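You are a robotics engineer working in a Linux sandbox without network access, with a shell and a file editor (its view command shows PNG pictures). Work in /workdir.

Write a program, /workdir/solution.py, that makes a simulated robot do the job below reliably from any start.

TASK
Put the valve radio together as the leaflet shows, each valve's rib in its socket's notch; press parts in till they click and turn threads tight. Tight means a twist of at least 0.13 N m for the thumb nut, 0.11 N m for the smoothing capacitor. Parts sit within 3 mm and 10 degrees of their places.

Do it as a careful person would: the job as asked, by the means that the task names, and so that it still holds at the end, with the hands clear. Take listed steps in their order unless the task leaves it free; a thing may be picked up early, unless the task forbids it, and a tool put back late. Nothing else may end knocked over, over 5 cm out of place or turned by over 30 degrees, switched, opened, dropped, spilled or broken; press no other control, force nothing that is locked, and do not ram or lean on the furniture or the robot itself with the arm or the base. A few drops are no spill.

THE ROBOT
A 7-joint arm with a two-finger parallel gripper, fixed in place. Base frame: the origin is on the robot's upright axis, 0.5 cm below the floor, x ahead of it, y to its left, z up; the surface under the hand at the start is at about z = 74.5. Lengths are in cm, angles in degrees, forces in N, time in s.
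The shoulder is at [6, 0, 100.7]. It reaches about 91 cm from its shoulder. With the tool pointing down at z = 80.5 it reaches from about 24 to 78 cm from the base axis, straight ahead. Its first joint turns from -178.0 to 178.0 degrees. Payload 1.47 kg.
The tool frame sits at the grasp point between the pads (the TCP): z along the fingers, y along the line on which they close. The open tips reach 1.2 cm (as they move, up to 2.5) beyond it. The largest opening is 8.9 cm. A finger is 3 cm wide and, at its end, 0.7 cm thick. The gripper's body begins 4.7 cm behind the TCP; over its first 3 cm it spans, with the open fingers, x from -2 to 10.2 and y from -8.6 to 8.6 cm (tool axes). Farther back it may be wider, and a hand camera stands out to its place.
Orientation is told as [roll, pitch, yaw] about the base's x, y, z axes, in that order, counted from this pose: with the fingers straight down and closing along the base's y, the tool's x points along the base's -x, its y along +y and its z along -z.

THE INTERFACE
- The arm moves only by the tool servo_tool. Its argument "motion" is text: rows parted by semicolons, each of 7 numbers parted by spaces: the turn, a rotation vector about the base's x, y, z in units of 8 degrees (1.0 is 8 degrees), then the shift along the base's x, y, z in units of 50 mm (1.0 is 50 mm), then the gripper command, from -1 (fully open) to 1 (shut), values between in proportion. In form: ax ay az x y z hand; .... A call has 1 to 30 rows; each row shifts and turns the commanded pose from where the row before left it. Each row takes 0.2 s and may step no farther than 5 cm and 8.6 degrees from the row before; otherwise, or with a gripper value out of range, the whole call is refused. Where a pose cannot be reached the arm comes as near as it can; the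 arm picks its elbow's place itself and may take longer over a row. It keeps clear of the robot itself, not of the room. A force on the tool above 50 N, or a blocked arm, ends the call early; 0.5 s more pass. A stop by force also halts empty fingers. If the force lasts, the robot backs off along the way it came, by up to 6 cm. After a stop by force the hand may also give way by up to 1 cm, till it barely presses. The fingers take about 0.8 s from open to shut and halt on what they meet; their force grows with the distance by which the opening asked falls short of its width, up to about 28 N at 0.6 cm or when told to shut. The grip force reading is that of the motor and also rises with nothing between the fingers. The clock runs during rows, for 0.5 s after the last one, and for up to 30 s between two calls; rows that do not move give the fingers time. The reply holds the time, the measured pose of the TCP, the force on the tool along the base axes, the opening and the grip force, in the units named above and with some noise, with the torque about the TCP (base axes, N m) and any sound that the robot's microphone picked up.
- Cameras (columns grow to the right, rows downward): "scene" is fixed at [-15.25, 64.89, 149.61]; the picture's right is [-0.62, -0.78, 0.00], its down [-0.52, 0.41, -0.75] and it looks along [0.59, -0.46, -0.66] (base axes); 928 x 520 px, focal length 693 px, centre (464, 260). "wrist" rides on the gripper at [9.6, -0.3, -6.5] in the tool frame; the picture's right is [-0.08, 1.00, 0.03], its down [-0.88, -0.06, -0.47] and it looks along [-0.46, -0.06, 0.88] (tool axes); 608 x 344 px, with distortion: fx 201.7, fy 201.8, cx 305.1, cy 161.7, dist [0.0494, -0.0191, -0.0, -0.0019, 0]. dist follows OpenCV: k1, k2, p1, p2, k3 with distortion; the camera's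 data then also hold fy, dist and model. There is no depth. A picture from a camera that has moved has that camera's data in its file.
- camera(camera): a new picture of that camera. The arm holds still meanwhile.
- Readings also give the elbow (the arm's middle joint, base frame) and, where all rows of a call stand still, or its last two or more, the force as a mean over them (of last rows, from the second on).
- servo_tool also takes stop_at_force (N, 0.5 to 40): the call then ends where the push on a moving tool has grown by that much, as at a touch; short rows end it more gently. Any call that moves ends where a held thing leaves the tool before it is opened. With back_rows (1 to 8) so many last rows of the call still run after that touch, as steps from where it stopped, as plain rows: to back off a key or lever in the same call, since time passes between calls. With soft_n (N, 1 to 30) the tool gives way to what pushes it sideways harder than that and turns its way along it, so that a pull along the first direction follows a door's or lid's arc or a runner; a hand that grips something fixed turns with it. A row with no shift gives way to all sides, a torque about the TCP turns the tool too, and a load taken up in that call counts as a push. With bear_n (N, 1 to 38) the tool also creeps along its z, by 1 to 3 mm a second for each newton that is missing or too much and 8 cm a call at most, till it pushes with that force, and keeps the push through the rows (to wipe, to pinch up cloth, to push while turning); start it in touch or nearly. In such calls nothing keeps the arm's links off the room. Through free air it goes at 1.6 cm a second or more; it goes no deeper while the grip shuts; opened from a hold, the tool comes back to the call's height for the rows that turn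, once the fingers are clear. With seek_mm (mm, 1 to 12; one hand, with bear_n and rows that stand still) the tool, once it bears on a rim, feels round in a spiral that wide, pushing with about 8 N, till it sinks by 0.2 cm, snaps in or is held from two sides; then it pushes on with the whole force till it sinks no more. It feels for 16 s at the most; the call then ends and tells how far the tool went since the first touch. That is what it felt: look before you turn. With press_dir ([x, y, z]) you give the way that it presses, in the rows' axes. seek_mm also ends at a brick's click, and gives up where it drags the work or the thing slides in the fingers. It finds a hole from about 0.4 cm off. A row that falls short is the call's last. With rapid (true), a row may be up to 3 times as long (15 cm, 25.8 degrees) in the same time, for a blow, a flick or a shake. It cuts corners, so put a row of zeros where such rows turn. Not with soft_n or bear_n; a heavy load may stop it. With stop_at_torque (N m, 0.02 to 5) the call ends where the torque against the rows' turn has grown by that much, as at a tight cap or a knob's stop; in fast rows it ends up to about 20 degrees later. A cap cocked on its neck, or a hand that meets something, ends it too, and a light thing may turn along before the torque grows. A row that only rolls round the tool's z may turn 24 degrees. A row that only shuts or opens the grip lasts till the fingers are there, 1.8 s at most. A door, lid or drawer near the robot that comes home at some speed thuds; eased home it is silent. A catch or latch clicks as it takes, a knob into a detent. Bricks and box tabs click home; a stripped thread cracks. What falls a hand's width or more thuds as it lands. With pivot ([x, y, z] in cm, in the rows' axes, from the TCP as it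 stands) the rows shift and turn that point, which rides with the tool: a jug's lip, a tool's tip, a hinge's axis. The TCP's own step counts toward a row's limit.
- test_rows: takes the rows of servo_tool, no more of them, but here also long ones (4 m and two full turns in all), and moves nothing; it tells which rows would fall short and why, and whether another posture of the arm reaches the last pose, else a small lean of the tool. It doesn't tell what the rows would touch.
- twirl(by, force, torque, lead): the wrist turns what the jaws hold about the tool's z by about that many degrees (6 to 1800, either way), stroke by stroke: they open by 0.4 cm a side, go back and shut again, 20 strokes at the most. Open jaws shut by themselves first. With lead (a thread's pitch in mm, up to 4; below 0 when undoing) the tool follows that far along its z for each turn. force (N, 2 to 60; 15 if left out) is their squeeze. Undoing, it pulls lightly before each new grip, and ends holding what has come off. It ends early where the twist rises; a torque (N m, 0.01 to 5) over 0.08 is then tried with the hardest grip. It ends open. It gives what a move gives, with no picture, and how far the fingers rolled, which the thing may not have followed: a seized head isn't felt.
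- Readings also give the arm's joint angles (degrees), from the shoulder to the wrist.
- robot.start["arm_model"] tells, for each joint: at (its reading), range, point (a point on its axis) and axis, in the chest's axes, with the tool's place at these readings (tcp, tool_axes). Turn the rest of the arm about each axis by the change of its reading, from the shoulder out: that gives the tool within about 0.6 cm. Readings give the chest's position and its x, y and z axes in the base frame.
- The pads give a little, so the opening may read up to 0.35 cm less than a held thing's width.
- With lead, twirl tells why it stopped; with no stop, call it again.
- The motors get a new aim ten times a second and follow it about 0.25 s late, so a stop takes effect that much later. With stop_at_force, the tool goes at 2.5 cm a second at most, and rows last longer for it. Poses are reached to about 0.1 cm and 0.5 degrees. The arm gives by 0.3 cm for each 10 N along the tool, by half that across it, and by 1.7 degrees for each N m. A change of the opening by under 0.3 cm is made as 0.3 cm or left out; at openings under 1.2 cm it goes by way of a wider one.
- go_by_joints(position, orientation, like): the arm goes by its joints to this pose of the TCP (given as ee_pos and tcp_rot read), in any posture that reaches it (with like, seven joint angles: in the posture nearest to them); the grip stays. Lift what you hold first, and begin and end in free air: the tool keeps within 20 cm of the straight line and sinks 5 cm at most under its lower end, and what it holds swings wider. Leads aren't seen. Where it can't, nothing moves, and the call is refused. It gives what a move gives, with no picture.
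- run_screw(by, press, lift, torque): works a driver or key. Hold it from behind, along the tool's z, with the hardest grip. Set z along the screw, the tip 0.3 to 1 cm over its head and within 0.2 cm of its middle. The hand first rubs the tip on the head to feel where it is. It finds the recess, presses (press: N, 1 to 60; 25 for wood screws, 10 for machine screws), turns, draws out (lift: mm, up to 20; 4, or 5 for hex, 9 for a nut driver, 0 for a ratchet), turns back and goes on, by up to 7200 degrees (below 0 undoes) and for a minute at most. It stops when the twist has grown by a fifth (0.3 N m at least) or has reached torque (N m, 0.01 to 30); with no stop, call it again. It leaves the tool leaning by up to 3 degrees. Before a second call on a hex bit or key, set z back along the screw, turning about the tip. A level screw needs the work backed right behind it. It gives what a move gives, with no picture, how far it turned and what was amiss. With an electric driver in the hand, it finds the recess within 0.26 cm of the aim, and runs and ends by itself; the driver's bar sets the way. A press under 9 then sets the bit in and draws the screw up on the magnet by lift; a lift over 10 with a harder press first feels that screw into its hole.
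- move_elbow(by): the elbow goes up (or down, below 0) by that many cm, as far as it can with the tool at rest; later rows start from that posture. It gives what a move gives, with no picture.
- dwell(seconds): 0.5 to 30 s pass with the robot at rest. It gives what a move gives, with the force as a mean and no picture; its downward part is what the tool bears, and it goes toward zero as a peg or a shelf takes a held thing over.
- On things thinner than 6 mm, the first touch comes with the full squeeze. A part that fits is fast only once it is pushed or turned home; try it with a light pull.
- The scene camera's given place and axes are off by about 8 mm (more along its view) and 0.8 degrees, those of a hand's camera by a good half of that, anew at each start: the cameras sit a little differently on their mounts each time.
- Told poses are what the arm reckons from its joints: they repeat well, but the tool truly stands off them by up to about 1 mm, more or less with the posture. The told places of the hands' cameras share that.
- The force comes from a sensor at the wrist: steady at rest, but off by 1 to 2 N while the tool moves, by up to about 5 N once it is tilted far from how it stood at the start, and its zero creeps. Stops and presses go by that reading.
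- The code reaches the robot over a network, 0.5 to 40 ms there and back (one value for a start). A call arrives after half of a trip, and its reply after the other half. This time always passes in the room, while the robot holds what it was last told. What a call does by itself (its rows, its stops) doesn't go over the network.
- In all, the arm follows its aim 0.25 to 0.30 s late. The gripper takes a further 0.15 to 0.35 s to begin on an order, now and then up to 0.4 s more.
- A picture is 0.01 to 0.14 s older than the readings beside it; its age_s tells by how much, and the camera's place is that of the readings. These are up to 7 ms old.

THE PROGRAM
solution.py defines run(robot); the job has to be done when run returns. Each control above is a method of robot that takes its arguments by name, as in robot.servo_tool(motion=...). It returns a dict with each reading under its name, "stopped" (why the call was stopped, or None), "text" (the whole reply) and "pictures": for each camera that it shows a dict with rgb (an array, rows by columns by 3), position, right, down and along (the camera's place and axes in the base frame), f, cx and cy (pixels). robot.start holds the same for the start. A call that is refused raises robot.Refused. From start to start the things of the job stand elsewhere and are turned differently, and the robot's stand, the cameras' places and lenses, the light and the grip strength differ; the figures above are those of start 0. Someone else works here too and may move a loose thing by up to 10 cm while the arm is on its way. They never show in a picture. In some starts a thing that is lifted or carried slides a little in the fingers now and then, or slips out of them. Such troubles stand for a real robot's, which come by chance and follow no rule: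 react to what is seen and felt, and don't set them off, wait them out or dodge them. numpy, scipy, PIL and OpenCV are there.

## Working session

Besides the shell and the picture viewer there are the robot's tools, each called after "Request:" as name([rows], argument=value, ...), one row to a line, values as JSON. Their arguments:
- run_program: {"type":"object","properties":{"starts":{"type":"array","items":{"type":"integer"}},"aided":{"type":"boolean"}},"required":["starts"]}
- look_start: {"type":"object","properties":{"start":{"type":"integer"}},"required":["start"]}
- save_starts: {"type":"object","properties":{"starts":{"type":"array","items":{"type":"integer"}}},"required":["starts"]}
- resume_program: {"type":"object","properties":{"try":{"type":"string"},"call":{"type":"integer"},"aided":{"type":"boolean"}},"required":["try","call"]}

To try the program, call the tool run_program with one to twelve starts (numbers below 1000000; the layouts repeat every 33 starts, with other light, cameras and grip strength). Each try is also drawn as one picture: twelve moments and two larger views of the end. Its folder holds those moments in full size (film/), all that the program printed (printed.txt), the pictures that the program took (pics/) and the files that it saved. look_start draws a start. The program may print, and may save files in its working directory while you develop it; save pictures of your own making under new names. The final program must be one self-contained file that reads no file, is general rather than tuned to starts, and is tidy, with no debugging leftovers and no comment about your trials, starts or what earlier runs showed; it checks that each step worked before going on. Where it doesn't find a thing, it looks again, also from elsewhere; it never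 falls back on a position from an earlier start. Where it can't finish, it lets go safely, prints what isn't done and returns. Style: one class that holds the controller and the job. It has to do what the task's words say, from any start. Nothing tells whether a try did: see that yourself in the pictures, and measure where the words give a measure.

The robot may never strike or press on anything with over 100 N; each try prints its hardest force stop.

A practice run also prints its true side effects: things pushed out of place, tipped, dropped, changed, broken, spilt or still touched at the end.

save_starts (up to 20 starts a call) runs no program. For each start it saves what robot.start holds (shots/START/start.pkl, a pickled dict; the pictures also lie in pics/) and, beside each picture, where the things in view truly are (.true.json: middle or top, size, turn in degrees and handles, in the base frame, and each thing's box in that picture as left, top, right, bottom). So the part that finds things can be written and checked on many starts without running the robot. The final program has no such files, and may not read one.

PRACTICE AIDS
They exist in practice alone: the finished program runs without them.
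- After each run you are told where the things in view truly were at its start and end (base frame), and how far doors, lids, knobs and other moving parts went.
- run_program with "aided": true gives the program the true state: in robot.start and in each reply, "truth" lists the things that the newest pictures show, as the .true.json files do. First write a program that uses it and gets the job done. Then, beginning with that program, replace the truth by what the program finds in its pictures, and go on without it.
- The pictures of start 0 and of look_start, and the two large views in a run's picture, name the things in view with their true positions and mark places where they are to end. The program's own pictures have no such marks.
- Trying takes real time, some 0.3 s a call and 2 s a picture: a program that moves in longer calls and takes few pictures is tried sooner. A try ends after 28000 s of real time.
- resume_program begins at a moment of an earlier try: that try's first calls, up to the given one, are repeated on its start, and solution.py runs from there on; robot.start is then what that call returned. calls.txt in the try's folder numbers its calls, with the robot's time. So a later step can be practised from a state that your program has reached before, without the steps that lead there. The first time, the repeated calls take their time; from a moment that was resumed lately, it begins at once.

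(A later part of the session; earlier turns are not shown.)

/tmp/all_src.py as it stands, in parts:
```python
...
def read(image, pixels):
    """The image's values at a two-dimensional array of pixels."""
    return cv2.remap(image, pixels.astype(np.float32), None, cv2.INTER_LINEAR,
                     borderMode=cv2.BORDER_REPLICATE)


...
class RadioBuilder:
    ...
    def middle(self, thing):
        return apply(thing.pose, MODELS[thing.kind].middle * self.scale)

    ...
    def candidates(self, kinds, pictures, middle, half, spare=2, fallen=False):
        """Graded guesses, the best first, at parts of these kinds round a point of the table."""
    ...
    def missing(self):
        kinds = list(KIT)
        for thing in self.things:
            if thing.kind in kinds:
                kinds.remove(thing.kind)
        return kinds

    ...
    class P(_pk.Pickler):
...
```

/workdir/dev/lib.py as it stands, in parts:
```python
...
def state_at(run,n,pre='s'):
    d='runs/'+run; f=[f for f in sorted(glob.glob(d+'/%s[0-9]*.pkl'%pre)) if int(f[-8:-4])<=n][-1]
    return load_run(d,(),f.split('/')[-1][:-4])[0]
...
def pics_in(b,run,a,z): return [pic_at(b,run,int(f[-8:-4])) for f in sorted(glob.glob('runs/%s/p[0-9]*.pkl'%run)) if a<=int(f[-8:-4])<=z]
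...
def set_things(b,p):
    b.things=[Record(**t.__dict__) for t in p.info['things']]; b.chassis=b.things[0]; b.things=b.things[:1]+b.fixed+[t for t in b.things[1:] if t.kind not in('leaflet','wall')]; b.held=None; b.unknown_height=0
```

```bash
cd /workdir && cat src/y_job.py && cat > /tmp/mem.py <<'E'
exec(open('/workdir/dev/lib.py').read())
import resource
run='028_start204'; b=state_at(run,990,'t'); P=pics_in(b,run,950,994); set_things(b,P[-1]); print(len(P),b.missing(),b.setbacks)
def M(s): print(s,resource.getrusage(0).ru_maxrss//1000,'MB',round(time.process_time(),1))
M('start')
for kinds in (['block'],['block','fuse']):
    c=b.candidates(kinds,P,b.chassis.pose[:3,3],64,2,True); M(kinds); print([(g.kind,round(g.grade,2),b.middle(g).round()) for g in c[:4]])
E
python3 /tmp/mem.py
```

```text
    # ---- mounting

    def make_ready(self, kind, place):
        """A part of a kind and a plan for mounting it; if need be it is stood up or moved first."""
        for _ in range(6):
            if kind == "plug":
                self.locate("block")
            part, seats = self.locate(kind), self.seats(kind, place)
            ready = kind == "fuse" or lean(part.pose[:3, 2]) < 20
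            ready = kind == "dial" or (ready and not self.on_deck(self.middle(part)))
            if kind == "fuse":
                level = turn(Z, heading(part.pose[:3, 2]) + 90) @ turn(X, 90)
                part.pose = shift(self.middle(part)) @ level
            elif kind == "dial":
                self.read_dial(part)
            elif kind in VALVES and ready:
                ready = self.find_rib(part)
            keep_state(self, "s%04d" % _N[0])  #dev
            for margins in MARGINS:
                if margins != MARGINS[0]: log("MARGINS", margins)  #dev
                plan = ready and self.plan_transfer(part, self.top_grips(part), seats, margins,
                                                    40 if kind in TIGHT else 180)
                if plan:
                    return part, plan
                plan = self.plan_detour(part, margins)
                if plan:
                    break
            else:
                raise RuntimeError(f"there is no way to grip the {kind}")
            self.take(part, plan)
            self.put_down(part, plan)
        raise RuntimeError(f"the {kind} does not stay as it is put")

    def lead_in(self, part, seat):
        """Lowers the held part into its seat; if it rests on the rim, feels round and tries anew."""
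        form = HANDLING[part.kind]
        for twist in (0, 0, 5, -5):
            goal = seat @ turn(Z, twist * (part.kind in VALVES))
            over = shift((form.entry + 1.5) * Z)
            self.glide(over @ self.chassis.pose @ goal @ inv(part.grip), step=1.0)
            self.stay()
            self.check_grip()
            picture = self.snap()
            self.see_grip(picture)
            if not self.fix_chassis([picture]) and not self.setbacks:
                raise RuntimeError("the chassis is not where it was")
            home = self.chassis.pose @ goal @ inv(part.grip)
            self.glide(shift(-0.7 * Z) @ over @ home, step=0.4)
            left = self.lower_to(home, 4)
            log("LEFT", part.kind, left, "of", form.entry); self.snap()  #dev
            if form.firm < left < form.entry + 0.6 and part.kind != "fuse":
                self.stay(3, bear_n=9, seek_mm=3)
                left = (self.tool - home)[2, 3]
                log("after seek", (self.tool - home)[:3, 3])  #dev
            self.check_grip()
            if left < form.firm or self.clicked:
                return
            self.rise(1.0)
        raise RuntimeError(f"the {part.kind} does not go into its seat")

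    @property
    def clicked(self):
        return "snap" in self.sounds or "click" in self.sounds

    def press(self, forces):
        """Bears down harder and harder, while keeping the push straight, till there is a click."""
        start, moved = self.tool, np.zeros(3)
        for force in forces:
            if self.clicked or (start - self.tool)[2, 3] > 0.9:
                break
            step = ((start - self.tool)[:3, 3] + 0.015 * np.array(self.state["force"])) * (1, 1, 0)
            moved += step
            if force <= 38:
                self.run_rows([np.r_[0, 0, 0, step]] + [np.zeros(6)] * 3, bear_n=force)
            else:
                step[2] = -0.03 * np.clip(force - self.state["force"][2], 0, 8)
                self.run_rows([np.r_[0, 0, 0, step / 3]] * 3)
            log("after bear", force, (self.tool - start)[:3, 3], np.array(self.state["force"]))  #dev
        self.run_rows([np.r_[0, 0, 0, -moved / 4]] * 4, bear_n=1.5)

    def push_on(self, part, forces):
        """Presses on a part with the shut fingers; gives how far above its place it then is."""
        top = apply(part.pose, MODELS[part.kind].points * self.scale)[:, 2].max()
        ends = apply(self.tool, [(x, 0, tip(0)) for x in (-1.4, 1.4)])
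        on_corner = np.ptp(ends[:, 2]) > 0.2 and part.kind not in (*VALVES, "fuse")
        end = ends[ends[:, 2].argmin()] if on_corner else ends.mean(0)
        goal = shift(np.r_[self.middle(part)[:2], top] - end) @ self.tool
        self.glide(shift(2.5 * Z) @ goal, step=1.5)
        self.open_to(0.0)
        self.glide(shift(1.2 * Z) @ goal, step=1.0)
        left = self.lower_to(goal, 3)
        log("top at", left)  #dev
        if forces and -0.3 < left < HANDLING[part.kind].firm + 0.2:
            self.press(forces)
            left = (self.tool - goal)[2, 3]
        self.rise(3)
        return left

    def screw(self, part):
        """Turns a part till it is tight, in strokes that keep the hand's camera and the forearm
        away from the shoulder, and the finger tips off what is under the part."""
        level = (part.pose @ inv(part.grip))[2, 3] + max(self.felt_offset, 0) + 0.2
        for _ in range(22):
            if abs(self.joints[2] + 8) > 16:
                self.command("move_elbow", by=10)
            back = np.clip(self.joints[6] + 100, 100, 180)
            self.run_rows([np.r_[back * Z, (level - self.tool[2, 3]) * Z] / 9] * 9)
            stopped = self.command("twirl", by=165, force=20, lead=1.2,
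                                   torque=TIGHT[part.kind] + 0.05)
            if "twist" in str(stopped):
                return True
        return False

    def reach_round(self, part):
        """Brings the open fingers round a part in its seat."""
        self.open_to(part.width + 0.9)
        if distance(self.tool, part.hold.pose) > 0.5:
            self.travel(part.hold.pose @ shift(-4.5 * Z), part.hold.joints)
            self.feel_to(part.hold.pose, 6, 0.4)

    def pull_on(self, part):
        """Grips a mounted part again and tries it with a light pull; if it is loose, keeps it."""
        self.reach_round(part)
        self.held = part
        self.stay()
        if self.feel_to(shift(1.5 * Z) @ self.aim, 4) < 0.9:
            del part.seat
            self.rise(HANDLING[part.kind].entry)
            raise RuntimeError(f"the {part.kind} is not fast")
        self.glide(part.hold.pose, step=0.2)
        self.let_go(part, 0.9)

    def dropped_in(self, part, seat):
        """Whether a part has slipped out of the fingers straight into its seat."""
        home = self.chassis.pose @ seat
        self.stay(3)
        if self.state["opening"] > 0.6 or norm((self.tool - home)[:2, 3]) > 4:
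            return False
        self.get_clear()
        part.pose = shift(0.3 * Z) @ home
        seen = self.refine(part, self.close_views(part), spread=(0.3, 0.3, 0.5, 4, 4, 4))
        log("DROPPED IN", seen.grade, (seen.pose - home)[:3, 3]); keep_fit("in", seen)  #dev
        return seen.grade > 0.4 and norm((seen.pose - home)[:2, 3]) < 0.35

    def insert(self, kind, place):
        """Brings a part into its seat, and presses it in or starts its thread."""
        part, plan = self.make_ready(kind, place)
        seat = inv(self.chassis.pose) @ plan.goal
        self.take(part, plan)
        self.sounds = ""
        try:
            self.travel(shift((HANDLING[kind].entry + 2.5) * Z) @ plan.leave.pose, plan.leave.joints)
            self.lead_in(part, seat)
        except RuntimeError:
            if not self.dropped_in(part, seat):
                raise
            self.things.append(part)
            self.lost = None
        part.seat, part.place, part.hold = seat, place, plan.leave
        part.pose = self.chassis.pose @ seat
        if self.held:
            if kind in TIGHT:
                self.run_rows([np.r_[15 * Z, 0, 0, 0]] * 6, bear_n=3)
                self.run_rows([np.r_[-15 * Z, 0, 0, 0]] * 11, bear_n=5, stop_at_torque=0.12)
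            elif kind not in ("fuse", "dial"):
                self.press((8, 16) if kind == "shield" else (8, 16, 24))
            part.hold = Record(pose=self.tool, joints=self.joints)
        return part

    def mount(self, kind, place):
        """Does one step of the leaflet, or what is left of it, and feels whether the part is home."""
        placed = [thing for thing in self.things
                  if hasattr(thing, "seat") and (thing.kind, thing.place) == (kind, place)]
        part = placed[0] if placed else self.insert(kind, place)
        self.reach_round(part)
        tight = kind in TIGHT and self.screw(part)
        self.let_go(part, 0.9)
        forces = (8, 16, 24, 31, 38, 38, 44) * (kind in CLICKING and not self.clicked)
        left = self.push_on(part, forces)
        if forces and left < -0.3:  # the fingers may have slid off it
            left = self.push_on(part, ())
        log("DONE", kind, tight or self.clicked, left)  #dev
        if left < -0.3:
            self.forget(part)
            self.lost = self.middle(part)
            raise RuntimeError(f"the {kind} is not in its place")
        if kind in TIGHT and left > 0.1 and self.setbacks < 2:
            raise RuntimeError(f"the {kind} is not yet down")
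        fast = self.clicked if kind in CLICKING else tight or kind not in TIGHT
        if not fast or left > (0.45 if self.clicked else 0.28):
            self.pull_on(part)
            self.doubts.append(f"the {kind} holds, but may not be fully home")
        elif self.clicked:
            self.felt_offset += 0.3 * min(left, 0.2)
        for rest in self.loose("rest") * (kind == "dial"):
            rest = self.close_look(rest, False) or rest
            self.things.append(rest)

    # ---- setbacks and the whole job

    def get_clear(self):
        """Frees the hand after a step has gone wrong; a loose part that it holds is put back."""
        self.stay(3)
        if self.held and self.state["opening"] < 0.6:
            self.lost = self.tool[:3, 3]
            self.forget(self.held)
            self.open_to(2.0)
        elif hasattr(self.held, "seat"):
            self.open_to(self.held.width + 0.9)
        if fold(self.joints[None])[0] > 177:
            self.command("move_elbow", by=5)
        for by in (3, -1):
            if "robot" not in str(self.run_rows(self.rows_through([shift(4 * Z) @ self.tool], 1))):
                break
            self.command("move_elbow", by=by)  # the arm is too near its own body
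        if self.held:
            self.held.width = self.state["opening"] + 0.1
            self.put_down(self.held, self.held.way_back, 2.5)

    def recover(self):
        self.failures.append(self.bound_for)
        self.get_clear()
        if not self.unknown_height:
            self.check_chassis()
        if self.lost is not None:
            middle, self.lost = self.lost, None
            self.look_round(middle)

    def attempt(self, step, *arguments):
        """Does a step; after a setback, looks what is amiss and tries again."""
        self.failures = []
        for self.setbacks in itertools.count():
            try:
                if self.setbacks:
                    self.recover()
                return step(*arguments)
            except RuntimeError as trouble:
                import traceback; log("TROUBLE", trouble, [(f.name, f.lineno) for f in traceback.extract_tb(trouble.__traceback__)][1:])  #dev
                keep_state(self, "t%04d" % _N[0])  #dev
                if self.setbacks >= 6:
                    raise
                continue  #dev
                print(f"Trying again, as {trouble}.")

    def withdraw(self):
        """Sets down whatever is still held, and lifts the hand away from the work."""
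        try:
            self.get_clear()
        except RuntimeError:
            if self.held:
                self.feel_to(shift((self.table - self.tool[2, 3]) * Z) @ self.tool, 3, 0.4)
                self.open_to(self.held.width + 1.4)
        self.run_rows(self.rows_through([self.raised(self.tool, 20)], 1.5))

    def build(self):
        steps = list(STEPS)
        try:
            self.attempt(self.find_chassis)
            self.attempt(self.survey)
            self.unknown_height = 0.0
            while steps:
                self.attempt(self.mount, *steps[0])
                del steps[0]
        except (RuntimeError, LookupError) as trouble:
            import traceback; log("GIVE UP", traceback.format_exc())  #dev
            print(f"Stopped, as {trouble}. Not done:", ", ".join(kind for kind, _ in steps))
        for doubt in self.doubts:
            print(f"Not certain: {doubt}.")
        self.withdraw()


def run(robot):
    RadioBuilder(robot).build()
15 ['block', 'fuse'] 2
start 184 MB 1.5
['block'] 452 MB 9.2
[('block', np.float64(0.31), array([ 46., -12.,  74.])), ('block', np.float64(0.14), array([ 51., -10.,  74.])), ('block', np.float64(0.09), array([ 48., -11.,  74.])), ('block', np.float64(0.09), array([48., -7., 74.]))]
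['block', 'fuse'] 484 MB 25.3
[('fuse', np.float64(0.22), array([ 63., -27.,  74.])), ('fuse', np.float64(0.27), array([ 40., -14.,  74.])), ('fuse', np.float64(0.21), array([ 63., -27.,  74.])), ('fuse', np.float64(0.26), array([ 40., -14.,  74.]))]
```

```bash
cd /workdir && cat src/e_arm.py src/f_motion.py
```

```text
# ---------------------------------------------------------------- the arm and its room

WIDEST = 8.9


def arm_of(start):
    model, chest = start["arm_model"], shift(start["chest position"])
    chest[:3, :3] = np.transpose(start["chest axes"])
    tool = shift(model["tcp"])
    tool[:3, :3] = Rotation.from_matrix(np.transpose(model["tool_axes"])).as_matrix()
    return Record(at=np.array(model["at"]), range=np.array(model["range"]), tool=chest @ tool,
                  points=apply(chest, model["point"]), axes=unit(model["axis"] @ chest[:3, :3].T))


def forward(arm, joints):
    """The tool's poses, and the joints' points and axes, for rows of joint angles."""
    steps = shift(arm.points) @ turn(arm.axes, joints - arm.at) @ shift(-arm.points)
    links = np.stack(list(itertools.accumulate(steps.swapaxes(0, 1), np.matmul)), 1)
    points = (links[..., :3, :3] @ arm.points[..., None])[..., 0] + links[..., :3, 3]
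    return links[:, -1] @ arm.tool, points, (links[..., :3, :3] @ arm.axes[..., None])[..., 0]


def inverse(arm, poses, joints=None):
    """Joint angles with a high elbow for the tool's poses, and which of them are reached."""
    if joints is None:
        wrist = poses[:, :3, 3] - 24.7 * poses[:, :3, 2] - arm.points[0]
        joints = np.tile([0, 0, 0, 110.0, 0, 70, 0], (len(poses), 1))
        joints[:, 0] = heading(wrist)
        joints[:, 1] = np.clip((norm(wrist[:, :2]) - 42) * 1.3, -40, 45)
        joints[:, 3] -= joints[:, 1]
        rest = inv(forward(arm, joints)[0]) @ poses
        joints[:, 6] = heading(np.c_[rest[:, 0, 0] + rest[:, 1, 1], rest[:, 1, 0] - rest[:, 0, 1]])
    joints = np.broadcast_to(joints, (len(poses), 7))
    ease = np.array([1, 1, 0.15, 1, 1, 1, 1])
    for _ in range(22):
        reached, points, axes = forward(arm, joints)
        error = np.c_[(poses - reached)[:, :3, 3] / 30, np.radians(turn_between(reached, poses))]
        rates = np.concatenate([np.cross(axes, reached[:, None, :3, 3] - points) / 30, axes], 2)
        rates *= ease[:, None]
        effort = np.linalg.solve(rates.swapaxes(1, 2) @ rates + 1e-3 * np.eye(6), error[..., None])
        step = np.degrees(rates @ effort)[..., 0] * ease
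        step /= np.maximum(1, np.abs(step).max(1, keepdims=True) / 20)
        joints = np.clip(joints + step, arm.range[:, 0] + 4, arm.range[:, 1] - 4)
    free = (joints[:, 0] < 104) & (joints[:, 3] > 32) & (fold(joints) < 177)
    return joints, free & (np.abs(joints[:, 6]) < 169) & (norm(error) < 2e-3)


def fold(joints):
    """How far the forearm is folded towards the shoulder, which it meets at about 180."""
    return joints[:, 3] + np.maximum(joints[:, [2, 4]], 0) @ (0.45, 0.08)


def strain(joints):
    """How awkward postures are: near a stop, stretched, folded or with a straight wrist."""
    waist, shoulder, _, elbow, twist, wrist, roll = joints.T
    excess = [(50 - elbow) / 15, (elbow - 150) / 15, (abs(twist) - 110) / 30, (20 - wrist) / 30,
              (abs(roll) - 145) / 15, (-30 - shoulder) / 10, (fold(joints) - 169) / 4,
              (waist + 0.6 * np.maximum(roll - 110, 0) - 97) / 10]
    return np.clip(excess, 0, 2).sum(0)


def arm_balls(arm, joints):
    """Balls that cover the forearm and the wrist."""
    _, points, axes = forward(arm, joints)
    wrist, flange = points[:, 5], points[:, 6]
    balls = [(wrist - axes[:, 4] * back, 6.8) for back in (5, 11, 18, 26, 34)]
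    balls += [(wrist + axes[:, 5] * side, 5.5) for side in (-4, 4)]
    balls += [(flange + axes[:, 6] * out, size) for out, size in ((-9.7, 5.5), (-5.7, 5), (-1.5, 4.6))]
    return np.stack([centre for centre, _ in balls], 1), np.array([size for _, size in balls])


def tip(width):
    """How far the finger tips reach beyond the TCP at an opening."""
    return np.sqrt(5.5 ** 2 - (width / 2 - 0.9) ** 2) - 3.0


def hand_balls(width, eye):
    """Balls (x, y, z, radius) in the tool's frame that cover the hand and its camera."""
    width = min(width, WIDEST)
    finger = [(x, 0.35, -z, 0.36) for x in (-1.2, -0.4, 0.4, 1.2) for z in (0.3, 1.1, 1.9, 2.7)]
    finger += [(x * side, *ball) for side in (-1, 1) for x, ball in
               ((0.8, (0.7, -3.7, 0.75)), (0.8, (1.3, -4.8, 1.0)), (0.5, (2.6, -6.1, 1.3)))]
    half = [ball + (0, width / 2, tip(width), 0) for ball in np.array(finger)]
    half += [(0, 0.3 * width + 4, tip(width) - 8.3, 1.8), (0, 2.2, -6.8, 2.2), (0, 2.8, -9.5, 3)]
    case = eye + (0.6, 0, -1)
    half += [(-4.4, 0.8, z, 1.5) for z in (-8.8, -10.5, -12.2)] + [(0, 3.3, -6.6, 1.9)]
    middle = [(0, 0, -6.8, 2.2), (0, 0, -10.5, 3.6), (0, 0, -13, 4.4), (0, -5.3, -17, 1.3)]
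    middle += [(2.6, 0, -6.6, 1.9), (5, 0, -7.4, 2), (*case, 2.9)]
    middle += [(*(case + ((3.5, 0, -14) - case) * share), 1.6) for share in (0.35, 0.6, 0.85)]
    return np.concatenate([half, np.array(half) * (1, -1, 1, 1), middle])


def hand_model(width):
    """The fingers and the palm, a little too large, as they hide things from the camera."""
    pieces, end = brick("mixed", 5, 12, -14, -4.6), tip(width)
    for side in (-1, 1):
        pieces += brick("mixed", 3.4, 1.4, end - 3.2, end + 0.2, (0, side * (width / 2 + 0.55)))
        pieces += brick("mixed", 3.6, 2.4, end - 5, end - 2.8, (0, side * (width / 2 + 1.05)))
        pieces += brick("mixed", 3.6, 4.6, -9, end - 4.4, (0, side * (width / 2 + 1.9)))
    return solid(pieces, 1)


def box_gap(offsets, half):
    out = np.abs(offsets) - half
    return norm(np.maximum(out, 0)) + np.minimum(out.max(-1), 0)


def gap_to(model, points, sizes):
    """The room between balls, given in a model's frame, and that model."""
    gaps = box_gap(points - model.middle, model.high - model.middle) - sizes
    near = gaps < 2.5
    if near.any():
        close = points[near][:, None]
        x, y, r0, z0, r1, z1 = model.cone[model.cone[:, 5] - model.cone[:, 3] > 0.05].T
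        round_ = np.stack([np.hypot(close[..., 0] - x, close[..., 1] - y),
                           close[..., 2] - (z0 + z1) / 2], -1)
        pieces = np.c_[box_gap(close - model.box[:, :3], model.box[:, 3:]),
                       box_gap(round_, np.c_[np.maximum(r0, r1), (z1 - z0) / 2])]
        gaps[near] = np.minimum(pieces.min(1) - np.broadcast_to(sizes, near.shape)[near], 2.5)
    return gaps


# ---------------------------------------------------------------- the job

class RadioBuilder:
    """Holds the controller and the job. A step that goes wrong raises RuntimeError."""

    def __init__(self, robot):
        self.robot, self.state = robot, robot.start
        self.arm = arm_of(robot.start)
        self.shoulder = self.arm.points[0]
        self.lens = lens_of(robot.start["pictures"]["wrist"])
        self.eye_told = inv(self.tool) @ self.camera_pose(robot.start["pictures"]["wrist"])
        self.eye_fix = np.eye(4)
        self.gain = np.ones(3, np.float32)
        self.palette = palette_of(COLOURS)
        self.table, self.scale, self.unknown_height = 74.5, 0.975, 30.0
        self.things, self.held, self.width = [], None, WIDEST
        self.aim, self.sounds = self.tool, ""
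        self.setbacks, self.dice = 0, np.random.default_rng(0)
        self.bound_for, self.failures = self.tool, []
        self.lost, self.doubts = None, []
        self.felt_offset = 0.0  # how much higher things are felt than they are seen

    # ---- readings

    @property
    def tool(self):
        pose = shift(self.state["ee_pos"])
        pose[:3, :3] = Rotation.from_euler("xyz", self.state["tcp_rot"], degrees=True).as_matrix()
        return pose @ DOWN

    @property
    def joints(self):
        return np.array(self.state["joint angles"], float)

    @property
    def eye(self):
        return self.eye_told @ self.eye_fix

    @staticmethod
    def camera_pose(data):
        pose = shift(data["position"])
        pose[:3, :3] = np.c_[data["right"], data["down"], data["along"]]
        return pose

    # ---- planning

    def room(self, points, sizes, ignore=(), slack=0.0):
        """The least room that rows of balls have; the table may be nearer by the slack."""
        gaps = points[..., 2] - sizes - self.table - self.unknown_height + slack
        low, high = points.min((0, 1)) - 10, points.max((0, 1)) + 10
        for thing in self.things:
            model = MODELS[thing.kind]
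            middle = apply(thing.pose, model.middle * self.scale)
            far = norm(middle - np.clip(middle, low, high)) > norm(model.high - model.middle)
            if not (far or thing is self.held or any(thing is other for other in ignore)):
                local = apply(inv(thing.pose @ grow(self.scale)), points)
                gaps = np.minimum(gaps, gap_to(model, local, sizes / self.scale) * self.scale)
        return gaps.min(1)

    def hand_room(self, poses, width=None, ignore=(), slack=0.0):
        """The room round the hand at poses; all but the fingers' ends are given some to spare."""
        balls = hand_balls(self.width if width is None else width, self.eye[:3, 3])
        points = balls[:, :3] @ poses[:, :3, :3].swapaxes(1, 2) + poses[:, None, :3, 3]
        sizes = balls[:, 3] + 0.3 * (balls[:, 3] > 1.2)
        column = norm(points[..., :2] - self.shoulder[:2]) - sizes - 9.5
        return np.minimum(self.room(points, sizes, ignore, slack), column.min(1))

    def load_room(self, poses, slack):
        if self.held is None:
            return np.full(len(poses), np.inf)
        points = MODELS[self.held.kind].points
        points = apply(self.held.grip, points[::len(points) // 70 + 1] * self.scale)
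        points = points @ poses[:, :3, :3].swapaxes(1, 2) + poses[:, None, :3, 3]
        return self.room(points, 0.0, slack=slack)

    def arm_room(self, joints):
        return self.room(*arm_balls(self.arm, joints)) - 1.0

    def body_room(self, poses, joints, slack=0.0):
        return np.min([self.hand_room(poses, slack=slack), self.load_room(poses, slack),
                       self.arm_room(joints)], 0)

    def choose(self, poses, costs, room_of, need, wish=1.5, back=0.0, most_roll=180.0):
        """The cheapest of the tool's poses that has room and is within reach, or None.

        The arm must also be able to draw back from it by as much as is asked. After setbacks
        the choice is varied, so that what failed is not simply done again.
        """
        costs = costs + 0.3 * self.setbacks * self.dice.random(len(costs))
        for failed in self.failures:
            alike = np.abs(np.sum(poses[:, :3, 1:3] * failed[:3, 1:3], 1)).min(1) > 0.95
            costs = costs + 2.0 * (alike & (distance(poses, failed) < 6))
        best, order = None, np.argsort(costs)
        for first in range(0, len(order), 150):
            batch = order[first:first + 150]
            if costs[batch[0]] >= (best.cost if best else np.inf):
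                break
            room = room_of(poses[batch])
            batch, room = batch[room > need], room[room > need]
            if not len(batch):
                continue
            joints, reached = inverse(self.arm, poses[batch])
            if back:
                reached &= inverse(self.arm, poses[batch] @ shift(-back * Z), joints)[1]
            reached &= (self.arm_room(joints) > 0.5) & (np.abs(joints[:, 6]) < most_roll)
            total = costs[batch] + strain(joints) + np.abs(joints - self.joints).max(1) / 300
            total += np.where(reached, 2 * np.clip((wish - room) / (wish - need), 0, 1) ** 2, np.inf)
            at = total.argmin()
            if total[at] < (best.cost if best else np.inf):
                best = Record(index=batch[at], pose=poses[batch[at]], joints=joints[at], cost=total[at])
        return best

    # ---- moving

    def command(self, control, **arguments):
        """Runs one of the robot's controls; tells why it was stopped, if it was."""
        try:
            self.state = getattr(self.robot, control)(**arguments)
        except self.robot.Refused as refusal:
            raise RuntimeError(f"{control} was refused: {refusal}") from refusal
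        self.aim = self.tool
        self.sounds += str(self.state.get("heard") or "")
        return self.state["stopped"]

    def run_rows(self, rows, jaw=None, **options):
        """Sends rows of turn (degrees) and shift (cm); tells why they stopped, if they did."""
        jaw = (1.0 if self.held else 1 - 2 * self.width / WIDEST) if jaw is None else jaw
        aim = self.aim
        for first in range(0, len(rows), 30):
            text = "; ".join(" ".join(f"{value:.5f}" for value in (*row[:3] / 8, *row[3:] / 5, jaw))
                             for row in rows[first:first + 30])
            if self.command("servo_tool", motion=text, **options):
                return self.state["stopped"]
        for row in rows:
            aim = shift(row[3:]) @ turned(aim, row[:3])
        # Rows count from the commanded pose, round which the readings scatter.
        if distance(aim, self.tool) < 0.2 and norm(turn_between(aim, self.tool)) < 1:
            self.aim = blend(aim, self.tool, 0.3)
        return None

    def stay(self, count=1, **options):
        return self.run_rows([np.zeros(6)] * count, **options)

    def rows_through(self, goals, step=4.0, swing=8.0):
        rows = []
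        for a, b in zip([self.aim] + goals, goals):
            whole = np.r_[turn_between(a, b), (b - a)[:3, 3]]
            count = int(max(norm(whole[:3]) / swing, norm(whole[3:]) / step)) + 1
            rows += [whole / count] * count
        return rows

    def glide(self, *goals, step=4.0):
        """Moves in straight lines through free air."""
        if self.run_rows(self.rows_through(list(goals), step)):
            raise RuntimeError(f"a move was stopped: {self.state['stopped']}")
        if distance(goals[-1], self.tool) > 1.0 or norm(turn_between(goals[-1], self.tool)) > 4:
            raise RuntimeError("a move fell short")

    def lack_of_room(self, joints):
        """How much room a way through these postures lacks. Away from its ends it is to pass
        over whatever may stand on the table."""
        poses = forward(self.arm, joints)[0]
        room = self.body_room(poses, joints)
        need = np.min([room[end] - 0.25 + distance(poses, poses[end]) / 12 for end in (0, -1)], 0)
        lack = (np.minimum(need, 1.8) - room).max()
        abroad = np.min([norm((poses - poses[end])[:, :2, 3]) for end in (0, -1)], 0) > 9
        if abroad.any() and lack < 1:
            slack = min(0.0, self.unknown_height - 7)
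            return max(lack, -self.body_room(poses[abroad], joints[abroad], slack).min())
        return lack

    def raised(self, pose, height):
        """The pose lifted till the hand and its load are that high over the table."""
        lowest = (apply(pose, hand_balls(self.width, self.eye[:3, 3])[:, :3])[:, 2] - 1.5).min()
        if self.held:
            points = apply(pose @ self.held.grip, MODELS[self.held.kind].points * self.scale)
            lowest = min(lowest, points[:, 2].min())
        rise = max(0.0, self.table + height - lowest)
        out = (pose[:3, 3] - 24.7 * pose[:3, 2] - self.shoulder) * (1, 1, 0)
        return shift(rise * (Z - 0.3 * (norm(out) > 62) * unit(out))) @ pose

    def lifts(self, pose, joints):
        """Postures, from low to high, by way of which the arm can come to a pose or leave it."""
        poses = np.array([pose @ shift(-6 * Z), *(self.raised(pose, up) for up in (9, 14, 20, 28))])
        postures, reached = inverse(self.arm, poses, joints)
        reared = [joints - (0, angle, 0, 0, 0, 0, 0) for angle in (10, 22, 40)
                  if joints[1] - angle > -40]
        return [joints, *postures[reached], *reared, np.r_[joints[0], 0, 0, 95, joints[4:]]]

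    def swing(self, a, b):
        """Goes from one posture to another, in parts if the tool would swing wide or sag."""
        poses = forward(self.arm, np.linspace(a, b, int(norm(a - b) / 12) + 3))[0]
        places = poses[:, :3, 3]
        if np.abs(a - b).max() < 0.5:
            return
        if self.held:
            self.glide(*poses[1:])
        elif (norm(places - np.linspace(places[0], places[-1], len(places))).max() > 13
              or places[:, 2].min() < places[[0, -1], 2].min() - 3):
            self.swing(a, (a + b) / 2)
            self.swing((a + b) / 2, b)
        else:
            angles = Rotation.from_matrix((poses[-1] @ DOWN)[:3, :3]).as_euler("xyz", degrees=True)
            try:
                self.command("go_by_joints", position=places[-1].tolist(),
                             orientation=angles.tolist(), like=b.tolist())
            except RuntimeError:
                self.glide(*poses[1:])
            if self.state["stopped"]:
                raise RuntimeError(f"a move was stopped: {self.state['stopped']}")
        if np.abs(self.joints - b)[3:].max() > 15: log("POSTURE", b, self.joints)  #dev

    def level_ways(self, goal, joints):
        """Ways, from low to high, that rise, go across and come down: their poses and postures."""
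        shares = np.linspace(0, 1, int(norm(joints - self.joints) / 12) + 2)
        swung = forward(self.arm, np.linspace(self.joints, joints, len(shares)))[0]
        for height, bulge in itertools.product((0, 8, 11, 14, 17), (0, 1)):
            a, b = self.raised(self.tool, height), self.raised(goal, height)
            bow = (swung - np.linspace(swung[0], swung[-1], len(shares)))[:, :3, 3] * (1, 1, 0)
            across = swung.copy()
            across[:, :3, 3] = np.linspace(a, b, len(shares))[:, :3, 3] + bulge * bow
            poses = np.array([self.tool, a, *across[1:-1], b, goal])
            seeds = self.joints + np.outer([0, *shares, 1], joints - self.joints)
            postures, reached = inverse(self.arm, poses, seeds)
            if reached[1:].all() and np.abs(postures - seeds).max() < 40:
                yield list(poses[1:]), postures

    def joint_ways(self, goal, joints):
        """Ways, the shortest first, from posture to posture."""
        routes = np.array([(self.joints, a, b, joints) for a, b in itertools.product(
            self.lifts(self.tool, self.joints), self.lifts(goal, joints))])
        for route in routes[np.argsort(norm(np.diff(routes, axis=1)).sum(1))]:
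            yield None, route

    def travel(self, goal, joints):
        """Takes the tool to a pose in free air, in about that posture. A load is carried low."""
        self.bound_for, joints = goal, inverse(self.arm, goal[None], joints)[0][0]
        ways, change, best = self.joint_ways(goal, joints), np.abs(joints - self.joints), (1.0,)
        if self.held or (change.max() < 75 and change[2] < 15):
            ways = itertools.chain(self.level_ways(goal, joints), ways)
        for poses, route in ways:
            lack = self.lack_of_room(np.concatenate([np.linspace(a, b, int(norm(a - b) / 3) + 2)
                                                     for a, b in zip(route, route[1:])]))
            best = (lack, poses, route) if lack < best[0] else best
            if lack < 0:
                break
        if len(best) == 1:
            raise RuntimeError("there is no free way for the arm")
        if best[0] > 0: log("TIGHT WAY", best[0])  #dev
        _, poses, route = best
        if poses:
            self.glide(*poses)
        else:
            for a, b in zip(route, route[1:]):
                self.swing(a, b)

    # ---- looking

    def snap(self):
        """A picture of the hand camera, with a mask of what the fingers leave open."""
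        data = self.robot.camera(camera="wrist")["pictures"]["wrist"]
        picture = Record(lens=self.lens, rgb=data["rgb"], told=self.camera_pose(data),
                         hand=hand_model(self.state["opening"]))
        return self.develop(picture)

    def develop(self, picture):
        """Applies the camera's mount and colour cast, and notes how high what hides the table is."""
        picture.pose = picture.told @ self.eye_fix
        picture.image = true_colours(picture.rgb, self.gain)
        scene = [(picture.hand, inv(self.eye))] + [self.shown(picture, thing) for thing in self.things
                                                   if thing.kind in ("chassis", "leaflet")]
        rays = self.lens.rays.reshape(-1, 3)
        depth, _, owner = cast(scene, rays)
        heights = apply(picture.pose, rays * np.minimum(depth, 999)[:, None])[:, 2]
        cover = np.float32(np.select([owner < 0, owner == 0], [0, 9999], heights))
        cover = cv2.resize(cover.reshape(self.lens.rays.shape[:2]), self.lens.size)
        picture.cover = np.pad(cover[2:-2, 2:-2], 2, constant_values=9999)
        return picture

    def shown(self, picture, thing):
        return MODELS[thing.kind], inv(picture.pose) @ thing.pose @ grow(self.scale)

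    def viewpoint(self, target, away, bearing=0.0, slant=0.0, spin=None):
        """A pose for looking at a point from about that distance, bearing and slant, or None."""
        more, swerve, tilt, roll = combos((0, 3, 7, 12), (0, -18, 18, -36, 36),
                                          (0, -18, 18, -36, 36), range(0, 360, 30))
        cameras = (shift(target) @ turn(Z, bearing) @ turn(Y, slant + tilt) @ turn(X, swerve)
                   @ shift((away + more)[:, None] * Z) @ turn(Z, roll) @ DOWN @ turn(X, -5))
        poses = cameras @ inv(self.eye)
        costs = more / 5 + np.hypot(swerve, tilt) / 20 + (lean(-poses[:, :3, 2]) / 60) ** 2
        if spin is not None:
            costs += np.abs(wrap(heading(poses[:, :3, 0]) - spin)) / 60
        return self.choose(poses, costs, self.hand_room, 1.5, 2.4)

    def look_from(self, viewpoint):
        if viewpoint is None:
            raise RuntimeError("there is no place to look from")
        self.travel(viewpoint.pose, viewpoint.joints)
        self.stay()
        return self.snap()

    def look_at(self, *view):
        return self.look_from(self.viewpoint(*view))

    def looks(self, views):
        """The pictures from those of the views that are within reach."""
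        return list(map(self.look_from, filter(None, itertools.starmap(self.viewpoint, views))))

    def around(self, picture, thing):
        """What may hide a thing in a picture, or lie behind it."""
        others = [other for other in self.things if other is not thing and other is not self.held
                  and norm(self.middle(other) - thing.pose[:3, 3]) < 40]
        scene = [self.shown(picture, other) for other in others]
        if self.held and self.held is not thing:
            scene.append((MODELS[self.held.kind], inv(self.eye) @ self.held.grip @ grow(self.scale)))
        return scene + [(picture.hand, inv(self.eye))]
```

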